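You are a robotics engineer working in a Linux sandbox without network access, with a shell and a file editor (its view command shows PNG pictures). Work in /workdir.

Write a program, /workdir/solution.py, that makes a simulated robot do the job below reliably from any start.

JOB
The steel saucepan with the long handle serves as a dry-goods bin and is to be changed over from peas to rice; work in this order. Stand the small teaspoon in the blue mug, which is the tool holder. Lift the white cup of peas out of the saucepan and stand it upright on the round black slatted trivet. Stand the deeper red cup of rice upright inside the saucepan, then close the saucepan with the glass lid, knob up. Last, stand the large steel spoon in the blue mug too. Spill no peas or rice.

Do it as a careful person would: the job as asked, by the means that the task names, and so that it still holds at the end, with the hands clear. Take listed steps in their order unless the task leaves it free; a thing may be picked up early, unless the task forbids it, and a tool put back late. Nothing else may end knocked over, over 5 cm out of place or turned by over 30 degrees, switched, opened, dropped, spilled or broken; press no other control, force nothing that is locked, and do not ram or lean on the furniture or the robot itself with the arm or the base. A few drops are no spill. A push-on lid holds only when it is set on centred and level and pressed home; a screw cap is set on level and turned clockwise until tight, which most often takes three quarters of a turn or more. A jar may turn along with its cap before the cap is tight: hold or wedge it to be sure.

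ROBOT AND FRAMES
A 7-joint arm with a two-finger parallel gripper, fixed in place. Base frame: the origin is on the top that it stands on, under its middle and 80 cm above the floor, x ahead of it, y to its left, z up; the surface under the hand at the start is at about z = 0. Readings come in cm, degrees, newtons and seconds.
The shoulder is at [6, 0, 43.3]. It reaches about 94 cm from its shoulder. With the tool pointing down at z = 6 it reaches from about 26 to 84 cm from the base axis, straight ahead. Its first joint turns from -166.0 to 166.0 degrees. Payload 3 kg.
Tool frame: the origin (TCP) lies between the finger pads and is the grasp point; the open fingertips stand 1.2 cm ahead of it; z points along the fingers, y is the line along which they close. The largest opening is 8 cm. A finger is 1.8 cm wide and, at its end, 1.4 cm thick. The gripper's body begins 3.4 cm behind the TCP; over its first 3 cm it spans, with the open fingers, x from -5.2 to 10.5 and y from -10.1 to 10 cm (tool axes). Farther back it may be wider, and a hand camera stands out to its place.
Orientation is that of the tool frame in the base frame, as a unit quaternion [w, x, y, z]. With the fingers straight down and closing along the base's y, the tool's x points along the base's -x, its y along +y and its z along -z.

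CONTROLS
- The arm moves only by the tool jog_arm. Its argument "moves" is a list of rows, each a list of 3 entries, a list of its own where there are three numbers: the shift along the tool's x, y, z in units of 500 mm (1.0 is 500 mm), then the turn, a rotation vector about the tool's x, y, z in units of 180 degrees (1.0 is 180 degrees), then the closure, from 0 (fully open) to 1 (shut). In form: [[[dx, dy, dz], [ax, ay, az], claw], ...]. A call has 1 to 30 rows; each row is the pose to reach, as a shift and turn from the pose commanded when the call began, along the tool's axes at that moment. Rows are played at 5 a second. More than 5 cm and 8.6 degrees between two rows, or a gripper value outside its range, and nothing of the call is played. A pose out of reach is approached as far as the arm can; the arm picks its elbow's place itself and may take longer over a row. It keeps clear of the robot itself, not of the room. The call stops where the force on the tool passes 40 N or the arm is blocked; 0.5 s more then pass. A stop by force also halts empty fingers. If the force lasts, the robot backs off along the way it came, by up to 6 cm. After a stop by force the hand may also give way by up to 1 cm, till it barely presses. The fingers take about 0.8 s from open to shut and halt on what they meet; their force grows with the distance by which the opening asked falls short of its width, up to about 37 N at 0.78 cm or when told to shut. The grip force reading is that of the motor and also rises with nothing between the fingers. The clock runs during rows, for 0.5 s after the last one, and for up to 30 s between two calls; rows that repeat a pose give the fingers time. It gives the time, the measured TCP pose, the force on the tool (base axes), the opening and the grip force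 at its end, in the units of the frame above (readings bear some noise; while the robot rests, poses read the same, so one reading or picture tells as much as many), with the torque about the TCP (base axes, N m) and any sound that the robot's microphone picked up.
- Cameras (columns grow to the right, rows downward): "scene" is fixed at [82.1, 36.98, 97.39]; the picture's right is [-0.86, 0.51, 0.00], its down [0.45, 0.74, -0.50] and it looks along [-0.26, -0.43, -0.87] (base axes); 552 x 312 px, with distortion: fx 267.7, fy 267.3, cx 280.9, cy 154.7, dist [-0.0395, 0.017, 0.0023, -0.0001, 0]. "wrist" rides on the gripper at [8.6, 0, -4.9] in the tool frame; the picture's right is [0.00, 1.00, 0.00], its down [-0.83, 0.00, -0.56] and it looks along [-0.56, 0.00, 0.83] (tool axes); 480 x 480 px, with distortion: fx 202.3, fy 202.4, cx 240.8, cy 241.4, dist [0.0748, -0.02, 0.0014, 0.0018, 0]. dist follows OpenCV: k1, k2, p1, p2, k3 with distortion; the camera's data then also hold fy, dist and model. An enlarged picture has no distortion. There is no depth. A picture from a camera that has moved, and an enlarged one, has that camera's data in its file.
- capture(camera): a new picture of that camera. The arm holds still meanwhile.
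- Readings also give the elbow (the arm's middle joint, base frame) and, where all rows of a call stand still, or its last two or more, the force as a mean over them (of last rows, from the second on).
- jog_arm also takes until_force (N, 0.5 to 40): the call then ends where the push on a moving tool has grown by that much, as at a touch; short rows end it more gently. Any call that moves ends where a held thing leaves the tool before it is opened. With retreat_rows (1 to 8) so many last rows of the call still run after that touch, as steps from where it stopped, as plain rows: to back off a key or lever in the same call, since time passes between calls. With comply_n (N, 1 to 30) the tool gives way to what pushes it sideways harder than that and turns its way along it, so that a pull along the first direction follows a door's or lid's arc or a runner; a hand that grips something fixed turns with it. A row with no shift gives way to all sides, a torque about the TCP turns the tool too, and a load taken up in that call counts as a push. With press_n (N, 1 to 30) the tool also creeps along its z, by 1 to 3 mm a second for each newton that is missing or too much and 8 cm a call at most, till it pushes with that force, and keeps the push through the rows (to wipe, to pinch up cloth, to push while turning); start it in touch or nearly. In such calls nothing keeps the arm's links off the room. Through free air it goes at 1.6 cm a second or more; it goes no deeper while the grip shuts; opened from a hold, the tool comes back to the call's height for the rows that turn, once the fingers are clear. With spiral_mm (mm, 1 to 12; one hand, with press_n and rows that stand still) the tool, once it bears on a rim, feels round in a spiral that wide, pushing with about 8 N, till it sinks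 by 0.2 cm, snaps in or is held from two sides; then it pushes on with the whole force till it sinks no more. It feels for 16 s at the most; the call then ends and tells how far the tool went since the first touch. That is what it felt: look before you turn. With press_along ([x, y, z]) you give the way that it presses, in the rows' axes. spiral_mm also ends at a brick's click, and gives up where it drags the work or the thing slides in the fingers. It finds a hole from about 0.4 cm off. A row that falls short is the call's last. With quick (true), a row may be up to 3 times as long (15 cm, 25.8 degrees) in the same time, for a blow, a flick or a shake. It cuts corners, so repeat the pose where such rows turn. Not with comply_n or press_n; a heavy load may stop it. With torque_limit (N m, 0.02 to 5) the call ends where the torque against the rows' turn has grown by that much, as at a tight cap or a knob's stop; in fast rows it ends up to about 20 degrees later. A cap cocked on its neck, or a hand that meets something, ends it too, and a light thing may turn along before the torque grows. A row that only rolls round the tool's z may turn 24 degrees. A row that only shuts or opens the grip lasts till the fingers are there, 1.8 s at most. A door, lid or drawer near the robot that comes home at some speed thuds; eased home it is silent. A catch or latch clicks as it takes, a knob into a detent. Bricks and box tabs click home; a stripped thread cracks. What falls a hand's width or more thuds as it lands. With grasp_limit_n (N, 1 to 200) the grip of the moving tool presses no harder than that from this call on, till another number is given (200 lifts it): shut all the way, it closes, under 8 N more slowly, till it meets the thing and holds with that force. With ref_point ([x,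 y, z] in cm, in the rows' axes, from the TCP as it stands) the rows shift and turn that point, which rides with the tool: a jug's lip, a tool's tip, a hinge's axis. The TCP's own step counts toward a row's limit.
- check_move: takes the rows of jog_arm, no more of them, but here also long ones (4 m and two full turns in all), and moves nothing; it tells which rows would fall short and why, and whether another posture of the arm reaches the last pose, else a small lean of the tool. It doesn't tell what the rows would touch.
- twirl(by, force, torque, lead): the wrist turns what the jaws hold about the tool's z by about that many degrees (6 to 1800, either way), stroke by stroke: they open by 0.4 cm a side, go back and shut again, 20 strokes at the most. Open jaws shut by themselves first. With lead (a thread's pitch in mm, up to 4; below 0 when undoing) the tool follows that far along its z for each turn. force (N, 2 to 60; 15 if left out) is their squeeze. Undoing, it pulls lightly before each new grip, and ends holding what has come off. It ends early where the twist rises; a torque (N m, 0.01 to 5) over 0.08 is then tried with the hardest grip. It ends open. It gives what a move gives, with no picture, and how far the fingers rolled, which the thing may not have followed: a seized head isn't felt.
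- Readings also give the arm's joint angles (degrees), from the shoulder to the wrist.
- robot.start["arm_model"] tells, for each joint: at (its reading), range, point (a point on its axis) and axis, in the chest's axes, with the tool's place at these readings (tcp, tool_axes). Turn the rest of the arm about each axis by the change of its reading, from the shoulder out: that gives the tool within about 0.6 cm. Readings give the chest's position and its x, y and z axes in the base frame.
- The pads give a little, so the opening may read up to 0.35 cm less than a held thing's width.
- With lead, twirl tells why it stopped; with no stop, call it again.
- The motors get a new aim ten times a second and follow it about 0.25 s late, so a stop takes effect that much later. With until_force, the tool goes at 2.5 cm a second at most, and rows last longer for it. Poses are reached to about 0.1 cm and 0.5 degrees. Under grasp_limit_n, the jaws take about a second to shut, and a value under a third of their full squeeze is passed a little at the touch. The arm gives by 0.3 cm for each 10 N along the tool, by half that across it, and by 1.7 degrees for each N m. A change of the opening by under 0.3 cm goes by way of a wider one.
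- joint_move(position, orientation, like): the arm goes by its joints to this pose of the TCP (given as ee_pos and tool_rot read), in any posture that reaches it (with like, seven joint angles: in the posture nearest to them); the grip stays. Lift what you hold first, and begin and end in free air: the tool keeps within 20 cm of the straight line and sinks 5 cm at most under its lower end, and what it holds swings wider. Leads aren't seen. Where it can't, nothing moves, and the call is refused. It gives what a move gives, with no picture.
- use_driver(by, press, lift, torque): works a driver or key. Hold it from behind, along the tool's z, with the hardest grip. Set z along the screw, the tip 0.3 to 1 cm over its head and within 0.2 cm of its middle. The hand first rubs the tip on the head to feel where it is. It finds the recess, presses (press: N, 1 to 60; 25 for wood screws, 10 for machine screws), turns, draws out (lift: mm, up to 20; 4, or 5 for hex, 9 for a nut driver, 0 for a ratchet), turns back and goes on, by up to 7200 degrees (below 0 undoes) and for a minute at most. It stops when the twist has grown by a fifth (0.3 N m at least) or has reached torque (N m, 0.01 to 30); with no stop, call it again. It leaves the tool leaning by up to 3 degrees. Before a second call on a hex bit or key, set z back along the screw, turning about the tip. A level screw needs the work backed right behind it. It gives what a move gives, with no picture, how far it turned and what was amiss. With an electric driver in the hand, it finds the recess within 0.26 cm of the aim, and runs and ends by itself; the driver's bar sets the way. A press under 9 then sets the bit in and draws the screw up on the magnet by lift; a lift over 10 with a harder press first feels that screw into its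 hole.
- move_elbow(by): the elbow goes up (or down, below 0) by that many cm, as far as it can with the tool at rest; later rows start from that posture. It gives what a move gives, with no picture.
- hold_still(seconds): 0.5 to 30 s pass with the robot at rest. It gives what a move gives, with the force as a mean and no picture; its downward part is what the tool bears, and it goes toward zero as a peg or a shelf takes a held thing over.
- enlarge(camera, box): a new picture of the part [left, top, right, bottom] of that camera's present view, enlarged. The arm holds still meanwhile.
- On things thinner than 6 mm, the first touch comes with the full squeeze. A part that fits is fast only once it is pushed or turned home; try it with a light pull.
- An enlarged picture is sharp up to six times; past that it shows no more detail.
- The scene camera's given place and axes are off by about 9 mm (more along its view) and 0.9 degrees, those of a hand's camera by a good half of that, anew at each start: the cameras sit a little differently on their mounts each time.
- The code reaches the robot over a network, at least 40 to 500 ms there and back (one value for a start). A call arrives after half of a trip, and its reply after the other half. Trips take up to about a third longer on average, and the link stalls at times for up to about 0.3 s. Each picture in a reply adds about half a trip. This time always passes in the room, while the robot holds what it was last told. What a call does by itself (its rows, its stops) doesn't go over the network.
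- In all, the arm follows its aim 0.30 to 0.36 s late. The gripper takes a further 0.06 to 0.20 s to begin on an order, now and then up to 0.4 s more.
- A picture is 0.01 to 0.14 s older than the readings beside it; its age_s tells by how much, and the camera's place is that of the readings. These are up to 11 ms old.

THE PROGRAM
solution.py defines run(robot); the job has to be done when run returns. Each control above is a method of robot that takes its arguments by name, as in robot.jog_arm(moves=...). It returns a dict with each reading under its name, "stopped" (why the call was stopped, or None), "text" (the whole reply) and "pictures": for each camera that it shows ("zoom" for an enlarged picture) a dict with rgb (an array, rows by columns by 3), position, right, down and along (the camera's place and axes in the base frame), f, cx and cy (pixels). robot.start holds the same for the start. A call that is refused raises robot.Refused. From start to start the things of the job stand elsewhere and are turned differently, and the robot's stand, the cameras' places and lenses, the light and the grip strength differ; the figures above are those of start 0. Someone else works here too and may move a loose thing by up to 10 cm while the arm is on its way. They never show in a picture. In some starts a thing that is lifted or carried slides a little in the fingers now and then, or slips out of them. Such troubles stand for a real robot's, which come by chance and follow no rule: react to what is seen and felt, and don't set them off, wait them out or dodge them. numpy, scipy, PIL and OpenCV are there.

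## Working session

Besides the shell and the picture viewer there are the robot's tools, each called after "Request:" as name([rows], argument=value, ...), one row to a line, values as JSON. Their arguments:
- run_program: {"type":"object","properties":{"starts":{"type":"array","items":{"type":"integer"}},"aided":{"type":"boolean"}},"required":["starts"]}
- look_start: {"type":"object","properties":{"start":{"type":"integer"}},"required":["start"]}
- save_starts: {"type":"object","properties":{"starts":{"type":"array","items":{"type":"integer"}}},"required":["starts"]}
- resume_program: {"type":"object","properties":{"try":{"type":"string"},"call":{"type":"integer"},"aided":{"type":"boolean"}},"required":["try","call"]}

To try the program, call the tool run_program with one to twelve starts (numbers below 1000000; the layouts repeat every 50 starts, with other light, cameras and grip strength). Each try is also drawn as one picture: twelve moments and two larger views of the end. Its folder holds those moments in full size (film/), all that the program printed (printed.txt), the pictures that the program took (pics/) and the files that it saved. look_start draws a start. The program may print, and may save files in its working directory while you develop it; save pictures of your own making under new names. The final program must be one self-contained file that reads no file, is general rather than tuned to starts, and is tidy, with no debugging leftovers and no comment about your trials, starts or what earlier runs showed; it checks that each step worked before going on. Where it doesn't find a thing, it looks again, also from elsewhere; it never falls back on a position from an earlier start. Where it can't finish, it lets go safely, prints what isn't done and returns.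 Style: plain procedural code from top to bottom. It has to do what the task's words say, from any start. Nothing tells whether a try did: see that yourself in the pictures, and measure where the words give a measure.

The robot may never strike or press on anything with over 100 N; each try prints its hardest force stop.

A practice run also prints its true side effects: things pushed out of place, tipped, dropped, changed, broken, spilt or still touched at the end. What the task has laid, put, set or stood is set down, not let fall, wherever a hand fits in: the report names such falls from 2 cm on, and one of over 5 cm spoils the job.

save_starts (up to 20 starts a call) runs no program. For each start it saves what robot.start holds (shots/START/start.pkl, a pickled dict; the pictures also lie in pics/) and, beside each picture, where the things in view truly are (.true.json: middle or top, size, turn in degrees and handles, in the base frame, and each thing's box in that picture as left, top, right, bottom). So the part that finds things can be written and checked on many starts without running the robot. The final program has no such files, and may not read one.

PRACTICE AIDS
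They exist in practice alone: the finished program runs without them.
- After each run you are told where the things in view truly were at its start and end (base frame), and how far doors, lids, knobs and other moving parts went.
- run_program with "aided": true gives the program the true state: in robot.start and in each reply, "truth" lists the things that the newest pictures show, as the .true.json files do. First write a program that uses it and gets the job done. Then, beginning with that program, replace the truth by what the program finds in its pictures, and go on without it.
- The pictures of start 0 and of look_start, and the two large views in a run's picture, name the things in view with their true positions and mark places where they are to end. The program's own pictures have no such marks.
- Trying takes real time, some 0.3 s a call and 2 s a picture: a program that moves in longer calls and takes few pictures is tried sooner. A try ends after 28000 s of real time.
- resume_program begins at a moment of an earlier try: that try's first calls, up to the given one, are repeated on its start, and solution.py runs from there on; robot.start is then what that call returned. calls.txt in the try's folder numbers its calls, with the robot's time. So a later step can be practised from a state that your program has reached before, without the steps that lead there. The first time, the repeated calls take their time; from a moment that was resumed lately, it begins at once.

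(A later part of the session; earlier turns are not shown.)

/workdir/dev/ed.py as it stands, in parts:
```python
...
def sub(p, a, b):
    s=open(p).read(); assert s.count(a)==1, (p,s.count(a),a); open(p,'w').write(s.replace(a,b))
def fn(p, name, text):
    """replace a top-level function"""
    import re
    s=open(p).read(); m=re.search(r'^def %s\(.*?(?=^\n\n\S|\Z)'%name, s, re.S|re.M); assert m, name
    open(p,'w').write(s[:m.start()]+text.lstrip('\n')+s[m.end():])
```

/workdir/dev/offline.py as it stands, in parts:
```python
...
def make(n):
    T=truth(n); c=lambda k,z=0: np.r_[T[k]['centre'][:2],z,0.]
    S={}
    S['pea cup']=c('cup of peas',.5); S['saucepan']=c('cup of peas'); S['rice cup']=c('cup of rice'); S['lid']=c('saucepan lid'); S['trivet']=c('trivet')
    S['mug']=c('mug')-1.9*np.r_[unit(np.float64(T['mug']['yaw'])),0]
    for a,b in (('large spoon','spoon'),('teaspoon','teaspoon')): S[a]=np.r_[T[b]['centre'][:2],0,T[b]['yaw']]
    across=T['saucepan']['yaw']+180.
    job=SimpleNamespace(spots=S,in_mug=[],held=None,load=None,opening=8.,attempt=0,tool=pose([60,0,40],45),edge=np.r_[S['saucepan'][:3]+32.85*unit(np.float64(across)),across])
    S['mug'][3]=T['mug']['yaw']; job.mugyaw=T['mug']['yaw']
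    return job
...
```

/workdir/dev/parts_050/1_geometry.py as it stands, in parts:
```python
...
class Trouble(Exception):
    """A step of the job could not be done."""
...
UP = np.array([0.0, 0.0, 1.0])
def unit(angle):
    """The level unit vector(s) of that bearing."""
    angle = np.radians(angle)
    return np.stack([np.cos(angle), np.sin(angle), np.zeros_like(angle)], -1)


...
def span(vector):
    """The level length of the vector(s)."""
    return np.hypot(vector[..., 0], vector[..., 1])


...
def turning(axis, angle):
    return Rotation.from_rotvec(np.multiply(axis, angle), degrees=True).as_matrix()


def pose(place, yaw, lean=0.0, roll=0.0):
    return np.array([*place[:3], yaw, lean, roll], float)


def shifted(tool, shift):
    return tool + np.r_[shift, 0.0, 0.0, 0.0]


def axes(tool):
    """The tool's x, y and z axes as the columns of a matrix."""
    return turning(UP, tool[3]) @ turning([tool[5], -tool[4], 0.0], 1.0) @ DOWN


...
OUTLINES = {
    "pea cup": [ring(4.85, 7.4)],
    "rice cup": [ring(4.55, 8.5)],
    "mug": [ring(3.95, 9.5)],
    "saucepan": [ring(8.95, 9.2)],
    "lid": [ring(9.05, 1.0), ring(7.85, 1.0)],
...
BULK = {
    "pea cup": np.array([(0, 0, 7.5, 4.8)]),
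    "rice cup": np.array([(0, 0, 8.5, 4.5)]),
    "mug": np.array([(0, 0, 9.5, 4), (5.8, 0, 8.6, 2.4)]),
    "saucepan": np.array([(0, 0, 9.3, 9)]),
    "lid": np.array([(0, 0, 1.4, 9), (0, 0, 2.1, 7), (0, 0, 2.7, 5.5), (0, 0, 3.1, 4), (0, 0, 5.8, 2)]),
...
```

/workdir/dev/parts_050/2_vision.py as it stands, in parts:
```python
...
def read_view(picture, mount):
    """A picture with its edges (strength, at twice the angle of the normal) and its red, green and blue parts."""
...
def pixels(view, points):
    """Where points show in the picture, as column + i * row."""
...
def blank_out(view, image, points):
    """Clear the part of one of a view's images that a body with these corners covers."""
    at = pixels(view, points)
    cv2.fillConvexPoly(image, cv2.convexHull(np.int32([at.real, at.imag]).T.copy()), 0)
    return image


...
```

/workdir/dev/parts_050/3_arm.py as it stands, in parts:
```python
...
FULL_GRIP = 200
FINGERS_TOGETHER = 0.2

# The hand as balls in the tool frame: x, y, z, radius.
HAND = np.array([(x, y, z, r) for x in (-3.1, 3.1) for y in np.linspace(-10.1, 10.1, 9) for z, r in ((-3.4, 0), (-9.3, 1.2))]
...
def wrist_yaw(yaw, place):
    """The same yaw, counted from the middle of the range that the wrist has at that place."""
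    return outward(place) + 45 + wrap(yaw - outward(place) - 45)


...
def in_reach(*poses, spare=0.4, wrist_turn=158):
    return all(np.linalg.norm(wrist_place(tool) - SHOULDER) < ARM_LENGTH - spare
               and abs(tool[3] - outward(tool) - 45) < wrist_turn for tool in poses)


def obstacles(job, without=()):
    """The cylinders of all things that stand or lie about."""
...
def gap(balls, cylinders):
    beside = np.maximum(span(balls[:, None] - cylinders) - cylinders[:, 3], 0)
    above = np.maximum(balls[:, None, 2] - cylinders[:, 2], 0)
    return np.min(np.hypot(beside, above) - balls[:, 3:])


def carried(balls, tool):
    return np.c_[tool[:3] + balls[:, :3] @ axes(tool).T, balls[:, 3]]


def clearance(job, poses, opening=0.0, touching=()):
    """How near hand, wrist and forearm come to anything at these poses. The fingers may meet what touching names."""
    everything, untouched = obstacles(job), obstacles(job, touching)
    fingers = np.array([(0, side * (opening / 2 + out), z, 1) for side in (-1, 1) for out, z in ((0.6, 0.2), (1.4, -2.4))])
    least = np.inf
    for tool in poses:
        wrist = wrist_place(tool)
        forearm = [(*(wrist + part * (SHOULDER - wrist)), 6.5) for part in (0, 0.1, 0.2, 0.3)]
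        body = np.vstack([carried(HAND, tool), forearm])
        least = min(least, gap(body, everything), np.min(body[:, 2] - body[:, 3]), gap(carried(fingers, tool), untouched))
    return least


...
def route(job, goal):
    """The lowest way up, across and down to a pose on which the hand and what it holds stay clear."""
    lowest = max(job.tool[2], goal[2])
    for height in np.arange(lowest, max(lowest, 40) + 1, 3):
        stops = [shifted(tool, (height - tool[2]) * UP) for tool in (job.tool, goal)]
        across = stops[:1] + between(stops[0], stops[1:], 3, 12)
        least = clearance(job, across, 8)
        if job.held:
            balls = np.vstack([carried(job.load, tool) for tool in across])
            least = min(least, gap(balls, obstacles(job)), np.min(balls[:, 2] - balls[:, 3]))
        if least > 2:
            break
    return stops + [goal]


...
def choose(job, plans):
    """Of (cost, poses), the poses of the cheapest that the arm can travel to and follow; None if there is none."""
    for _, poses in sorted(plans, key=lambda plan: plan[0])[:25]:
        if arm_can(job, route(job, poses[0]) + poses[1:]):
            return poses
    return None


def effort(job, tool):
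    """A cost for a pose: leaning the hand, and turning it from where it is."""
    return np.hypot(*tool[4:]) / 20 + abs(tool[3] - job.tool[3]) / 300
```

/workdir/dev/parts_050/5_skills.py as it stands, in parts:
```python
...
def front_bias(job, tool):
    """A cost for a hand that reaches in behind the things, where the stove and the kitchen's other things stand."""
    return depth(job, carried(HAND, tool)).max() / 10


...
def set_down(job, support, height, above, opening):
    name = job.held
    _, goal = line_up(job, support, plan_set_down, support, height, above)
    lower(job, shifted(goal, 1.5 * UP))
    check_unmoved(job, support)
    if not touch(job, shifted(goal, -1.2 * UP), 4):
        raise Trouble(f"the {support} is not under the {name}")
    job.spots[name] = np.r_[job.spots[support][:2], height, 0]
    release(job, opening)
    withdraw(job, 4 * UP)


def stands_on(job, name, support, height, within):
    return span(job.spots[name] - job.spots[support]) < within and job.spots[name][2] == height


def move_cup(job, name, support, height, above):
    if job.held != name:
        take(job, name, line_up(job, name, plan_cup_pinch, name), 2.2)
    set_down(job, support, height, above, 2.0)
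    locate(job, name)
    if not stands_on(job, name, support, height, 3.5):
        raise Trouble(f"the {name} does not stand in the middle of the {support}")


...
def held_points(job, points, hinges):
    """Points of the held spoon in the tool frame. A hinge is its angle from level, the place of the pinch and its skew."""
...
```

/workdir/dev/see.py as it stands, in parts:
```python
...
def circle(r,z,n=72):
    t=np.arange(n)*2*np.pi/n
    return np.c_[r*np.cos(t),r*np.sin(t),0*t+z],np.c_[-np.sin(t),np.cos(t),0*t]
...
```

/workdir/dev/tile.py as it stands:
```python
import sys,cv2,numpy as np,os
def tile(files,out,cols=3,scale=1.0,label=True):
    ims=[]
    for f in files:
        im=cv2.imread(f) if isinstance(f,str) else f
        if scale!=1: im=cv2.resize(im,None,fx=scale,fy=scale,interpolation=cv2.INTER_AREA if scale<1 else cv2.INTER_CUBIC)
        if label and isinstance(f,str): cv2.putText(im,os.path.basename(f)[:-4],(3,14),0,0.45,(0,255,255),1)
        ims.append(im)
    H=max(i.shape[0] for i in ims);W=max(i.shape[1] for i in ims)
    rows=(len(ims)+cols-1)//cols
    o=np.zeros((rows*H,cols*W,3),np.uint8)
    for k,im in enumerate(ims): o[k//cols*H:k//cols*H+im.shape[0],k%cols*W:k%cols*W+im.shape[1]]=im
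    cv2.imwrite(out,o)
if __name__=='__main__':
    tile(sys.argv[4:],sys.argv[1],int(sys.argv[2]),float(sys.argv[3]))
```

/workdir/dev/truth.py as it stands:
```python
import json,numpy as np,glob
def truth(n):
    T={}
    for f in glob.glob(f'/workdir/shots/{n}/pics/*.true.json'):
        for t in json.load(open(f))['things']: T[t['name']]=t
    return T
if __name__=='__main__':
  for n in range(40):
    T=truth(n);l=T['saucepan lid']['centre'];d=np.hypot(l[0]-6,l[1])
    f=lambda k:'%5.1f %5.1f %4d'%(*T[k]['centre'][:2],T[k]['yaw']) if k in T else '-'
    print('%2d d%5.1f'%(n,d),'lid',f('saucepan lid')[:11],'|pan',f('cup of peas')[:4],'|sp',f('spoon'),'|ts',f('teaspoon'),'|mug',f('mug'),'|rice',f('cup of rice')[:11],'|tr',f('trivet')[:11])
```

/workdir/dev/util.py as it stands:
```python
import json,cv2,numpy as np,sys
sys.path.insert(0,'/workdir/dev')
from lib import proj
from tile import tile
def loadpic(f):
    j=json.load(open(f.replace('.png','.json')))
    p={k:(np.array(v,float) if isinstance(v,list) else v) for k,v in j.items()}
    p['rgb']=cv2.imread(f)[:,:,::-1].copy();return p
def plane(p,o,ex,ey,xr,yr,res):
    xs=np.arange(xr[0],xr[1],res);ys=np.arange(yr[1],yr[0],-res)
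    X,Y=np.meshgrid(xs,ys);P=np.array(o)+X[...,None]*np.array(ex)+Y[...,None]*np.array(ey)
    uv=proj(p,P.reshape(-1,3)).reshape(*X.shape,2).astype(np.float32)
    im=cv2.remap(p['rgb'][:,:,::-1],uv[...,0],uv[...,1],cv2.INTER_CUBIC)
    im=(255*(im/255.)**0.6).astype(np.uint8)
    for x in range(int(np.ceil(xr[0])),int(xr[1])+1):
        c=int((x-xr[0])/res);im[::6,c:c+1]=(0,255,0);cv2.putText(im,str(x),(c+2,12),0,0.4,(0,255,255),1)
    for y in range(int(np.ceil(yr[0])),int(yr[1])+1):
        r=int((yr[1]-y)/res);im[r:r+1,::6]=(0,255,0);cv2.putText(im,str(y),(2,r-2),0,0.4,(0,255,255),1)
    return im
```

View /tmp/a.png

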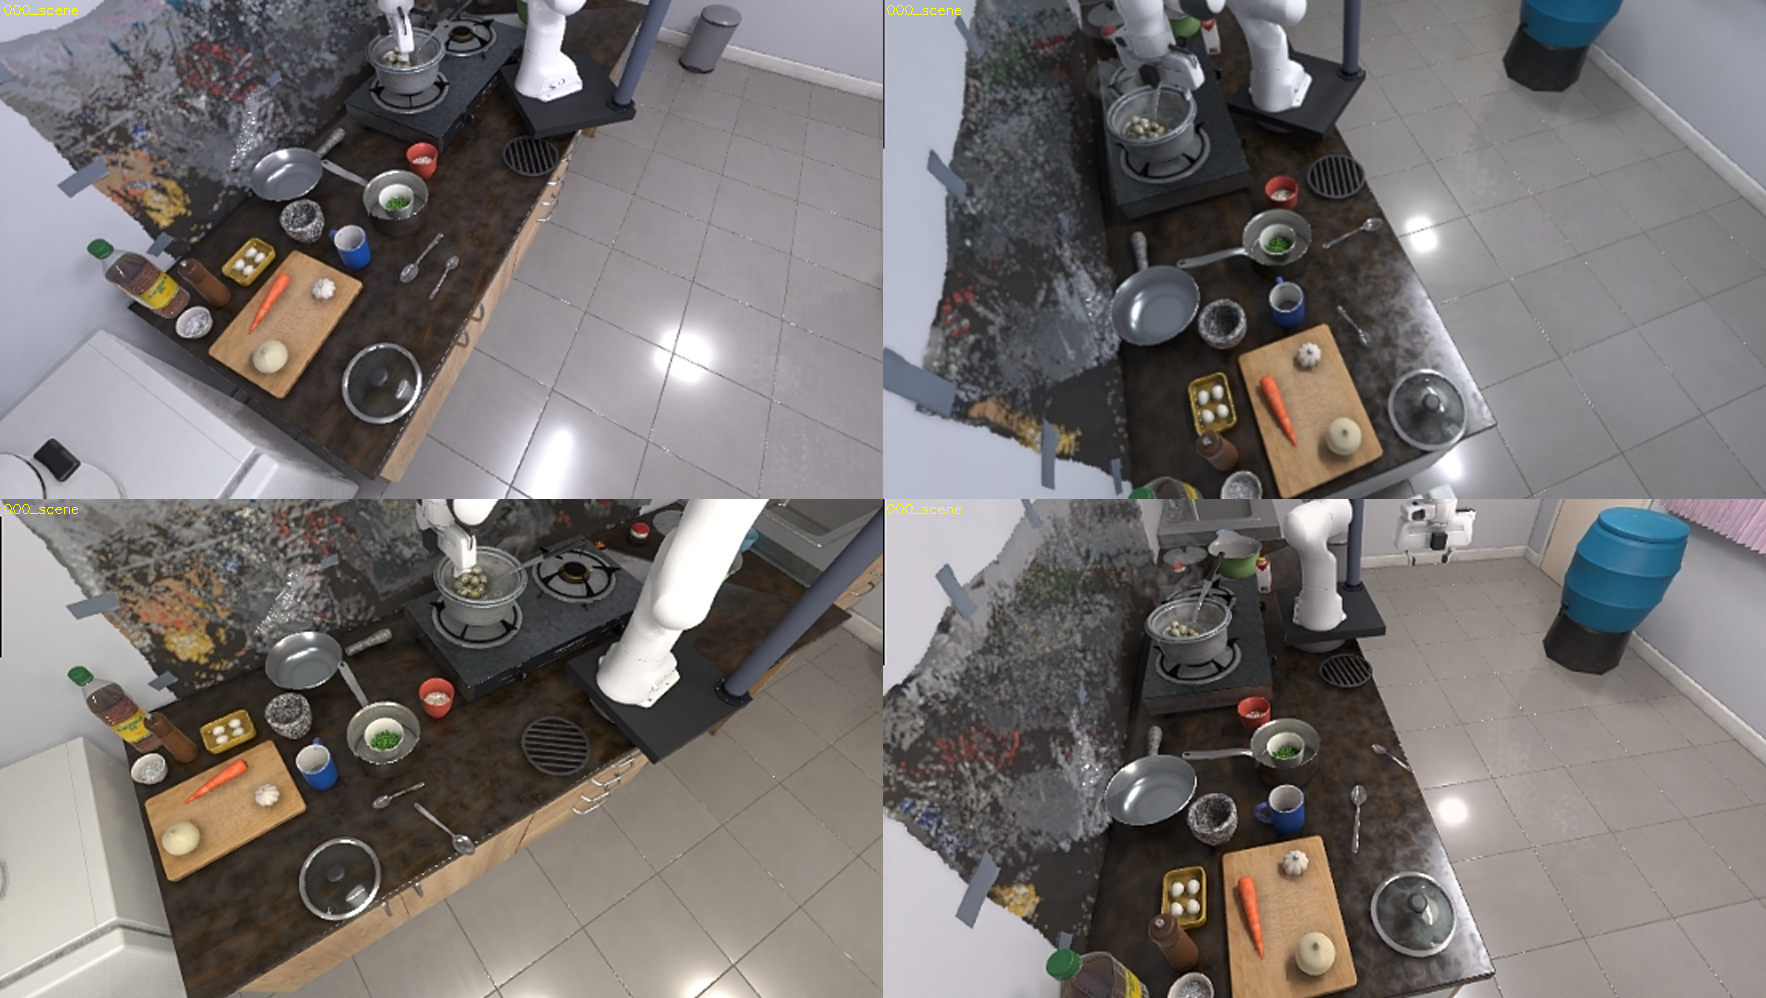

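```bash
cd /workdir; ls runs/050_start12/pics | tr '\n' ' ' | cut -c1-900; echo; grep -n "read_survey" runs/050_start12/log.txt; sed -n 90,104p runs/050_start12/log.txt | cut -c1-200; python - <<'E'
import sys,glob; sys.path.insert(0,'dev')
from tile import tile
f=sorted(glob.glob('runs/050_start12/pics/*wrist.png'))
tile(f[:9],'/tmp/a.png',3,1.0)
E
```

```text
000_scene.json 000_scene.png 000_wrist.json 000_wrist.png 004_wrist.json 004_wrist.png 006_wrist.json 006_wrist.png 009_wrist.json 009_wrist.png 011_wrist.json 011_wrist.png 014_wrist.json 014_wrist.png 016_wrist.json 016_wrist.png 019_wrist.json 019_wrist.png 025_wrist.json 025_wrist.png 033_wrist.json 033_wrist.png 041_wrist.json 041_wrist.png 047_wrist.json 047_wrist.png 053_wrist.json 053_wrist.png 064_wrist.json 064_wrist.png 070_wrist.json 070_wrist.png 073_wrist.json 073_wrist.png 079_wrist.json 079_wrist.png 084_wrist.json 084_wrist.png 089_wrist.json 089_wrist.png 095_wrist.json 095_wrist.png 102_wrist.json 102_wrist.png 111_wrist.json 111_wrist.png 120_wrist.json 120_wrist.png 128_wrist.json 128_wrist.png 137_wrist.json 137_wrist.png 146_wrist.json 146_wrist.png 155_wrist.json 155_wrist.png 164_wrist.json 164_wrist.png 172_wrist.json 172_wrist.png 181_wrist.json 181_wrist.png 1

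20:   * read_survey ([], [0.1, 0.35, -0.08, -0.15, 0.14, -0.08], [38.6, 58.3, 0.0, 134.8]) 32.2s
72 travel<line_up  [57.66, 36.95, 17.49] F [-0.4, 0.5, -0.1] w 7.98     
73 take<move_cup {'grasp_limit_n': 200} [57.66, 37.0, 17.48] F [-1.2, 0.0, 0.2] w 2.24     
74 lower<take {'until_force': 5} [57.74, 37.06, 7.44] F [0.1, -1.2, 2.7] w 2.23     
75 capture
   * search ('pea cup', [60.81, 33.76, 0.5, 0.0], 0.51) 0.0s
76 grip<take {'grasp_limit_n': 200} [57.7, 37.06, 7.34] F [-0.5, 0.6, 0.6] w 0.26     
77 take<move_cup  [57.72, 37.03, 9.45] F [-0.9, -1.0, -2.3] w 0.26      cupofpeas([60.8,33.9,6.3],-135.0,0)
   * plan_set_down [[13.6, 27.1, 8.7, 209.8, 0.0, 8.0]] 0.5s
79 travel<line_up  [13.64, 27.58, 14.25] F [5.7, 14.8, 15.4] w 0.46      cupofpeas([16.2,23.6,11.9],-148.0,7)
80 move_elbow
81 capture
   * search ('trivet', [15.67, 22.82, 0.0, 0.0], 0.55) 0.1s
   * plan_set_down [[13.5, 26.8, 8.7, 209.8, 0.0, 8.0]] 0.4s
83 travel<line_up  [13.55, 27.33, 13.96] F [7.3, 25.2, 21.0] w 0.57      cupofpeas([16.2,23.5,11.6],-145.0,7)
84 lower<set_down {'until_force': 5} [13.67, 27.56, 14.02] F [8.7, 4.3, 8.1] w 0.54   stopped in row 1: the force on the tool changed by as much as was asked; the commanded pose now lies on the row's 
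```

View /tmp/a.png

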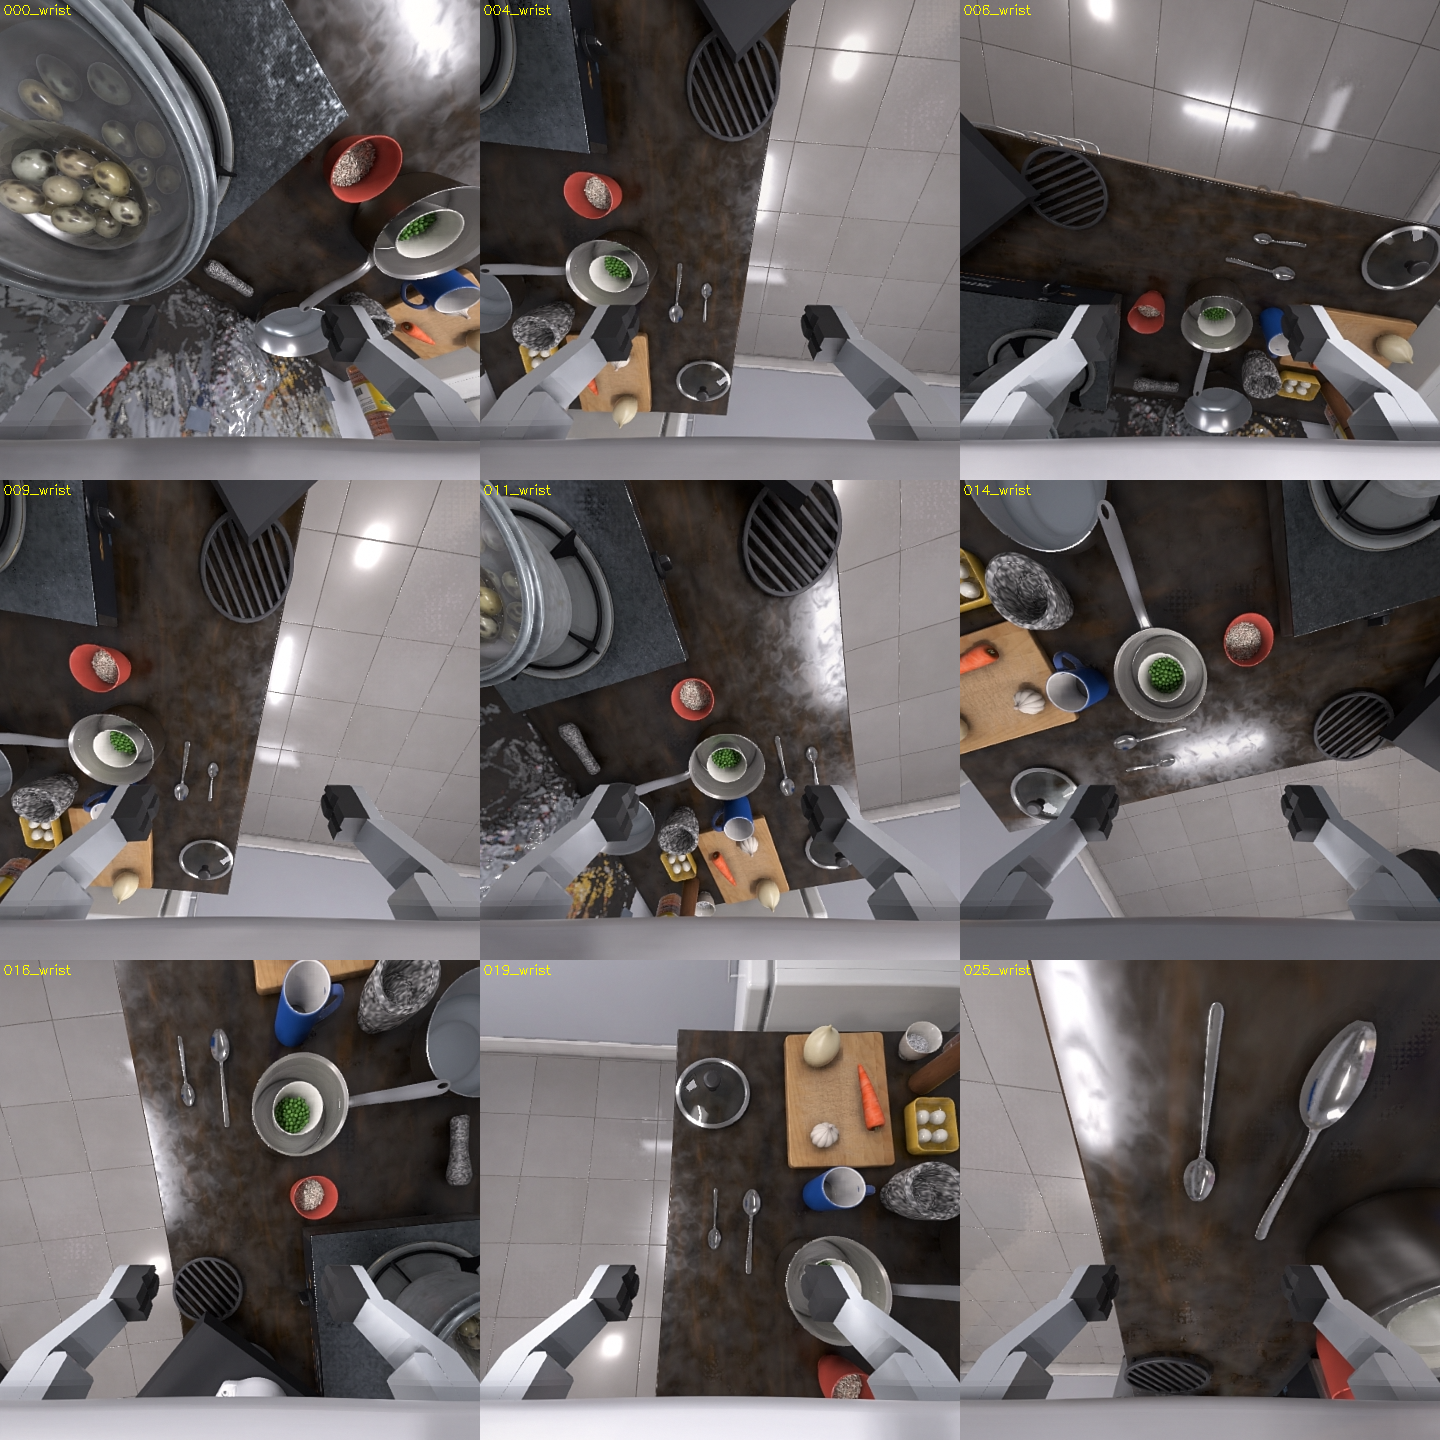

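```bash
cd /workdir; python - <<'E'
import sys,glob; sys.path.insert(0,'dev')
from util import *
ims=[]
for n,(cx,cy) in (('004',(258,50)),('006',(65,190)),('009',(250,50)),('011',(325,15)),('014',(435,245)),('016',(207,360))):
    im=cv2.imread(f'runs/050_start12/pics/{n}_wrist.png')
    im=cv2.copyMakeBorder(im,40,40,40,40,cv2.BORDER_CONSTANT)
    c=im[cy:cy+80,cx:cx+80]
    c=(255*np.clip(c/120.,0,1)**0.8).astype(np.uint8)
    c=cv2.resize(c,None,fx=6,fy=6,interpolation=cv2.INTER_CUBIC)
    for k in range(0,80,10):
        cv2.putText(c,str(cx-40+k),(k*6,10),0,0.35,(0,255,255),1);cv2.putText(c,str(cy-40+k),(0,k*6+10),0,0.35,(0,255,255),1)
        c[k*6+3,::12]=(0,255,0);c[::12,k*6+3]=(0,255,0)
    ims.append(c)
tile(ims,'/tmp/a.png',3)
E
```

```text
(no output)
```

View /tmp/a.png

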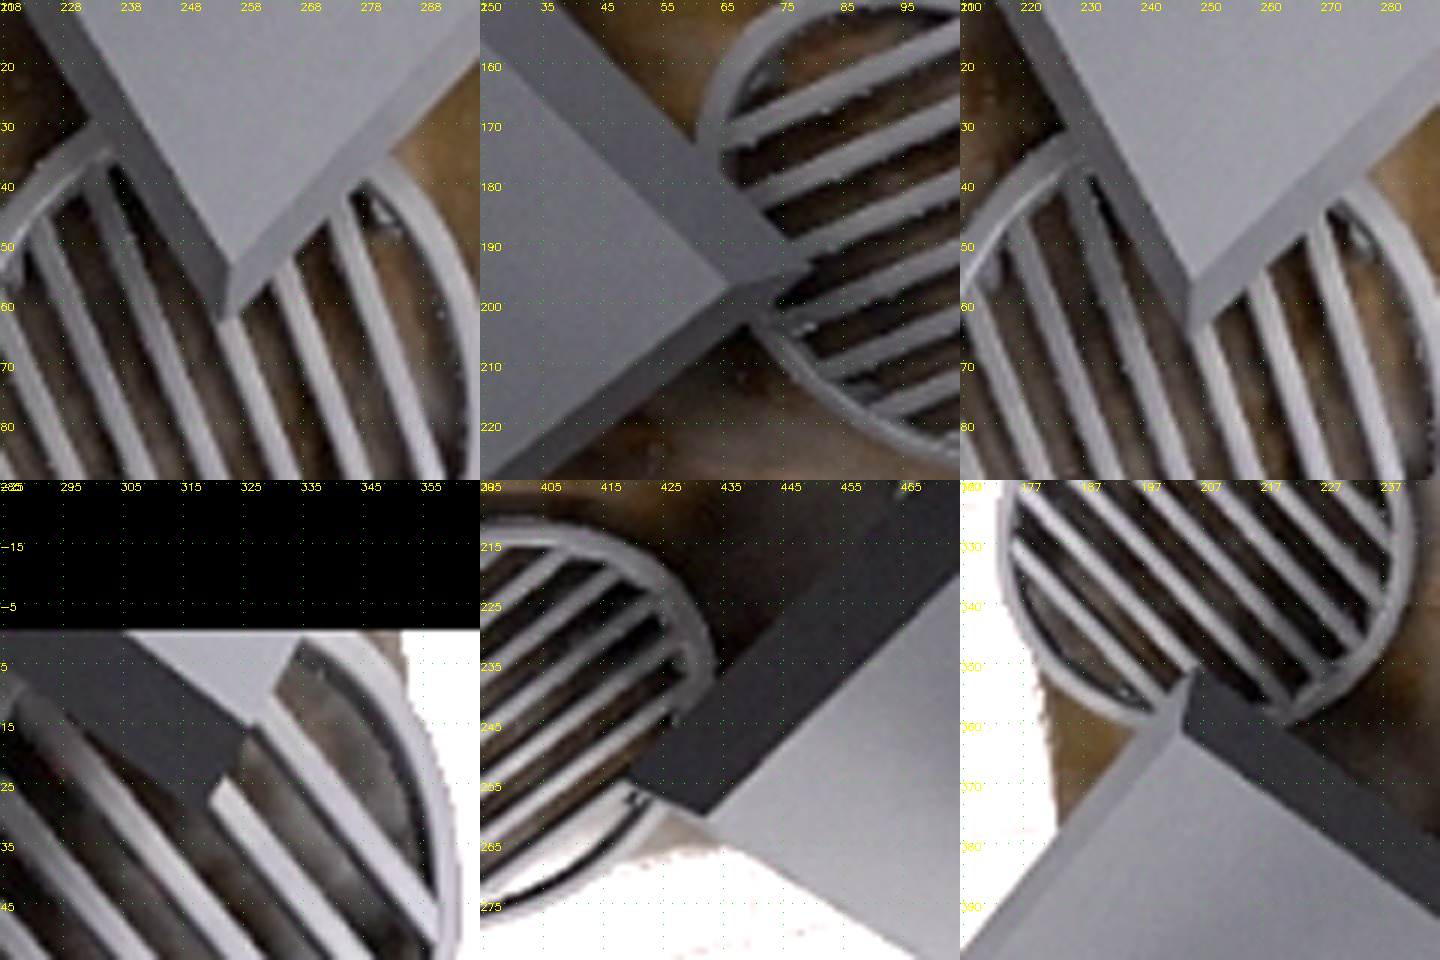

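```bash
cd /workdir; python - <<'E'
import sys,glob; sys.path.insert(0,'dev')
from util import loadpic
from offline import *
mount=np.array([0.1, 0.35, -0.08, -0.15, 0.14, -0.08])
top={'004':(256,54),'006':(66.7,197.3),'009':(248.2,56.8),'011':(326.7,15.3),'014':(432.2,260.8),'016':(203.5,361.2)}
bot={'004':(254.8,63.2),'006':(80.3,193.7),'009':(247.8,65),'014':(419,254.5),'016':(205.2,350.8)}
for obs in (top,bot):
    V={k:read_view(loadpic(f'runs/050_start12/pics/{k}_wrist.png'),mount) for k in obs}
    def r(p):
        d=np.array([pixels(V[k],p)-complex(*obs[k]) for k in obs]); return np.r_[d.real,d.imag]
    s=least_squares(r,[15,20,9]); print(s.x.round(2),s.fun.round(1))
E
```

```text
[14.75 21.65 10.13] [-0.3 -0.6 -0.1 -0.1 -0.6 -0.6  0.  -0.2 -0.3  0.4  0.1  0.1]
[14.59 21.58  6.74] [-0.1 -1.3  0.2 -0.8  0.3  0.1 -0.   0.4 -0.2  0.1]
```

```bash
cd /workdir; python - <<'E'
import sys; sys.path.insert(0,'dev')
from ed import *
sub(A,"FINGERS_TOGETHER = 0.2\n","FINGERS_TOGETHER = 0.2\nBASE_PLATE = np.array([(-20, -13, 0), (14.8, 21.7, 10.2)])    # two corners of the robot's own mounting plate\n")
sub(A,'''def carried(balls, tool):''','''def plate_gap(balls):
    return np.min(np.linalg.norm(balls[:, :3] - np.clip(balls[:, :3], *BASE_PLATE), axis=1) - balls[:, 3])


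def free_room(balls, cylinders):
    """How near balls come to the cylinders, the counter or the robot's plate."""
    return min(gap(balls, cylinders), np.min(balls[:, 2] - balls[:, 3]), plate_gap(balls))


def carried(balls, tool):''')
sub(A,"least = min(least, gap(body, everything), np.min(body[:, 2] - body[:, 3]), gap(carried(fingers, tool), untouched))",
      "least = min(least, free_room(body, everything), gap(carried(fingers, tool), untouched))")
sub(A,'''            balls = np.vstack([carried(job.load, tool) for tool in across])
            least = min(least, gap(balls, obstacles(job)), np.min(balls[:, 2] - balls[:, 3]))
''','''            least = min(least, free_room(np.vstack([carried(job.load, tool) for tool in across]), obstacles(job)))
''')
fn(S,'plan_set_down','''def standing_place(job, support):
    """The place nearest to the middle of the support where the held thing is clear of the robot's plate."""
    for far, way in product(np.arange(0, 5.1, 0.25), range(0, 360, 15)):
        place = job.spots[support][:3] + far * unit(way)
        if plate_gap(np.array([[*place, BULK[job.held][0, 3]]])) > 0.6:
            return place
    raise Trouble(f"there is no room on the {support}")


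def plan_set_down(job, support, height, above):
    """Poses that stand the held thing, as level as it was taken, at that height on the support."""
    grasp, spot = job.grasp
    foot, plans = standing_place(job, support) + height * UP, []
    for swing in range(-180, 180, 15):
        place = foot + turning(UP, swing) @ (grasp[:3] - spot[:3])
        tool = pose(place, wrist_yaw(grasp[3] + swing, place), *grasp[4:])
        room = clearance(job, [tool], job.reply["grip_width"] + 2, [support, "rice cup"]) if in_reach(tool) else 0
        if room > 0.2:
            cost = effort(job, tool) + front_bias(job, tool) / 3 - min(room, 2) + max(0, 30 - span(place)) / 5
            plans.append((cost, [shifted(tool, above * UP), tool]))
    return choose(job, plans)
''')
sub(S,'job.spots[name] = np.r_[job.spots[support][:2], height, 0]','job.spots[name] = np.r_[standing_place(job, support)[:2], height, 0]')
sub(S,'''    if not stands_on(job, name, support, height, 3.5):
        raise Trouble(f"the {name} does not stand in the middle of the {support}")''','''    if not stands_on(job, name, support, height, 5.5):
        raise Trouble(f"the {name} does not stand squarely on the {support}")''')
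E
cat dev/ed.py; ls runs/050_*/hinge*.pkl | wc -l; grep -h "measure_hinge" runs/050_*/log.txt
```

```text
G,V,A,F,S,W,R=['/workdir/dev/parts/'+n for n in ('1_geometry.py','2_vision.py','3_arm.py','4_find.py','5_skills.py','6_walk.py','7_run.py')]
def sub(p, a, b):
    s=open(p).read(); assert s.count(a)==1, (p,s.count(a),a); open(p,'w').write(s.replace(a,b))
def fn(p, name, text):
    """replace a top-level function"""
    import re
    s=open(p).read(); m=re.search(r'^def %s\(.*?(?=^\n\n\S|\Z)'%name, s, re.S|re.M); assert m, name
    open(p,'w').write(s[:m.start()]+text.lstrip('\n')+s[m.end():])
26
   * measure_hinge (False, [64.0, 3.2, 0.0]) 0.0s
   * measure_hinge (False, [64.0, 3.2, 0.0]) 0.0s
   * measure_hinge (True, [60.88, 3.99, 0.15]) 0.4s
   * measure_hinge (True, [63.68, 3.54, 0.5]) 0.4s
   * measure_hinge (False, [64.0, 3.2, 0.0]) 0.0s
   * measure_hinge (False, [64.0, 3.2, 0.0]) 0.0s
   * measure_hinge (False, [64.0, 3.2, 0.0]) 0.0s
   * measure_hinge (False, [64.0, 3.2, 0.0]) 0.0s
   * measure_hinge (False, [64.0, 4.2, 0.0]) 0.0s
   * measure_hinge (False, [64.0, 4.2, 0.0]) 0.0s
   * measure_hinge (False, [64.0, 3.2, 0.0]) 0.0s
   * measure_hinge (False, [64.0, 3.2, 0.0]) 0.0s
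   * measure_hinge (True, [-79.8, 16.24, 1.4]) 0.2s
   * measure_hinge (False, [64.0, 4.2, 0.0]) 0.0s
   * measure_hinge (False, [64.0, 4.2, 0.0]) 0.0s
   * measure_hinge (False, [64.0, 3.2, 0.0]) 0.0s
   * measure_hinge (True, [70.88, 3.15, 0.2]) 0.2s
   * measure_hinge (True, [58.68, 3.86, 0.05]) 0.2s
   * measure_hinge (True, [-67.0, 16.26, -3.0]) 0.2s
   * measure_hinge (False, [64.0, 4.2, 0.0]) 0.0s
   * measure_hinge (False, [64.0, 4.2, 0.0]) 0.0s
   * measure_hinge (False, [64.0, 4.2, 0.0]) 0.0s
   * measure_hinge (False, [64.0, 3.2, 0.0]) 0.0s
   * measure_hinge (False, [64.0, 3.2, 0.0]) 0.0s
   * measure_hinge (False, [64.0, 4.2, 0.0]) 0.0s
   * measure_hinge (False, [64.0, 4.2, 0.0]) 0.0s
```

```bash
cd /workdir; cat > dev/t_hinge.py <<'E'
import sys,glob,pickle; sys.path.insert(0,'/workdir/dev')
from offline import *
from tile import tile
def load(f):
    d=pickle.load(open(f,'rb'))
    job=SimpleNamespace(tool=d['tool'],held=d['held'],side=d['side'],hinge=d['hinge'],mount=d['mount'])
    v=read_view(d['given'],d['mount'])
    finger = np.array([(x, d['width'] / 2 + y, z, 0) for x in (-1.1, 1.1) for y, z in ((-0.1, 1.3), (1.6, 1.3), (-0.1, -3), (3, -3))])
    for b in [finger, finger * [1, -1, 1, 1]]: blank_out(v, v.layers, carried(b, job.tool)[:, :3])
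    return d,job,v
if __name__=='__main__':
    ims=[]
    for f in sorted(glob.glob(sys.argv[1])):
        d,job,v=load(f)
        t=d['truth']['teaspoon' if job.held=='teaspoon' else 'spoon']
        c=(np.array(t[0])-job.tool[:3])@axes(job.tool)
        print(f[5:],job.held[:3],job.side,job.hinge.round(1),'centre in tool',c.round(1),'ang',round(np.degrees(np.arctan2(c[2]-1.0,job.side*c[0]))),t[2])
        im=(255*(d['given']['rgb'][:,:,::-1]/255.)**0.7).astype(np.uint8).copy()
        at=pixels(v,job.tool[:3]+held_points(job,OUTLINES[job.held][0],job.hinge)@axes(job.tool).T)
        cx,cy=240,int(np.clip(at.imag.mean(),100,380))
        im=cv2.resize(im[cy-100:cy+100,cx-40:cx+40],None,fx=2.3,fy=2.3,interpolation=cv2.INTER_CUBIC)
        for a in at[::3]: cv2.circle(im,(int((a.real-cx+40.5)*2.3),int((a.imag-cy+100.5)*2.3)),1,(0,0,255),-1)
        cv2.putText(im,f.split('start')[1].replace('/hinge',':')[:-4],(2,12),0,.45,(0,255,255),1)
        ims.append(im)
    tile(ims,'/tmp/a.png',9)
E
python dev/t_hinge.py 'runs/050_*/hinge*.pkl'
```

```text
050_start0/hinge051.pkl tea -1 [64.   3.2  0. ] centre in tool [-2.2  0.   4.5] ang 59 56
050_start0/hinge060.pkl tea -1 [64.   3.2  0. ] centre in tool [-2.2  0.   4.6] ang 59 94
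050_start0/hinge172.pkl lar 1 [64.   4.2  0. ] centre in tool [ 2.8 -0.   6. ] ang 61 59
050_start0/hinge180.pkl lar 1 [60.9  4.   0.1] centre in tool [ 2.9 -0.1  5.9] ang 60 96
050_start12/hinge049.pkl tea -1 [64.   3.2  0. ] centre in tool [-2.1  0.   4.6] ang 60 57
050_start12/hinge057.pkl tea -1 [64.   3.2  0. ] centre in tool [-2.1  0.1  4.7] ang 60 96
050_start20/hinge036.pkl tea -1 [64.   3.2  0. ] centre in tool [-2.   0.1  4.6] ang 62 58
050_start20/hinge044.pkl tea -1 [64.   3.2  0. ] centre in tool [-2.   0.   4.6] ang 61 97
050_start20/hinge151.pkl lar -1 [64.   4.2  0. ] centre in tool [-3.   0.   5.9] ang 59 58
050_start20/hinge160.pkl lar -1 [64.   4.2  0. ] centre in tool [-3.   0.1  5.9] ang 59 96
050_start23/hinge036.pkl tea -1 [64.   3.2  0. ] centre in tool [-2.1  0.   4.6] ang 60 57
050_start23/hinge044.pkl tea -1 [64.   3.2  0. ] centre in tool [-2.  -0.   4.6] ang 61 96
050_start23/hinge134.pkl lar -1 [-62.   15.7   0. ] centre in tool [ 2.8 -0.2  5.7] ang 121 61
050_start23/hinge259.pkl lar -1 [64.   4.2  0. ] centre in tool [-2.9  0.   5.9] ang 60 58
050_start23/hinge267.pkl lar -1 [64.   4.2  0. ] centre in tool [-2.9  0.   5.9] ang 60 98
050_start4/hinge076.pkl tea -1 [64.   3.2  0. ] centre in tool [-2.2  0.1  4.8] ang 59 55
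050_start4/hinge140.pkl tea 1 [64.   3.2  0. ] centre in tool [1.8 0.  4.4] ang 62 124
050_start4/hinge148.pkl tea 1 [70.9  3.2  0.2] centre in tool [1.9 0.  4.4] ang 60 97
050_start4/hinge229.pkl lar -1 [-62.   15.7   0. ] centre in tool [4.5 0.1 4.6] ang 141 44
050_start4/hinge392.pkl lar -1 [64.   4.2  0. ] centre in tool [-2.9  0.   5.8] ang 59 58
050_start4/hinge450.pkl lar -1 [64.   4.2  0. ] centre in tool [-2.9  0.   5.9] ang 59 58
050_start4/hinge458.pkl lar -1 [64.   4.2  0. ] centre in tool [-2.9  0.1  6. ] ang 60 97
050_start6/hinge034.pkl tea -1 [64.   3.2  0. ] centre in tool [-1.9  0.1  4.6] ang 62 58
050_start6/hinge043.pkl tea -1 [64.   3.2  0. ] centre in tool [-1.9 -0.   4.5] ang 61 96
050_start6/hinge188.pkl lar -1 [64.   4.2  0. ] centre in tool [-2.8 -0.   5.8] ang 60 58
050_start6/hinge197.pkl lar -1 [64.   4.2  0. ] centre in tool [-2.8 -0.   5.8] ang 60 97
```

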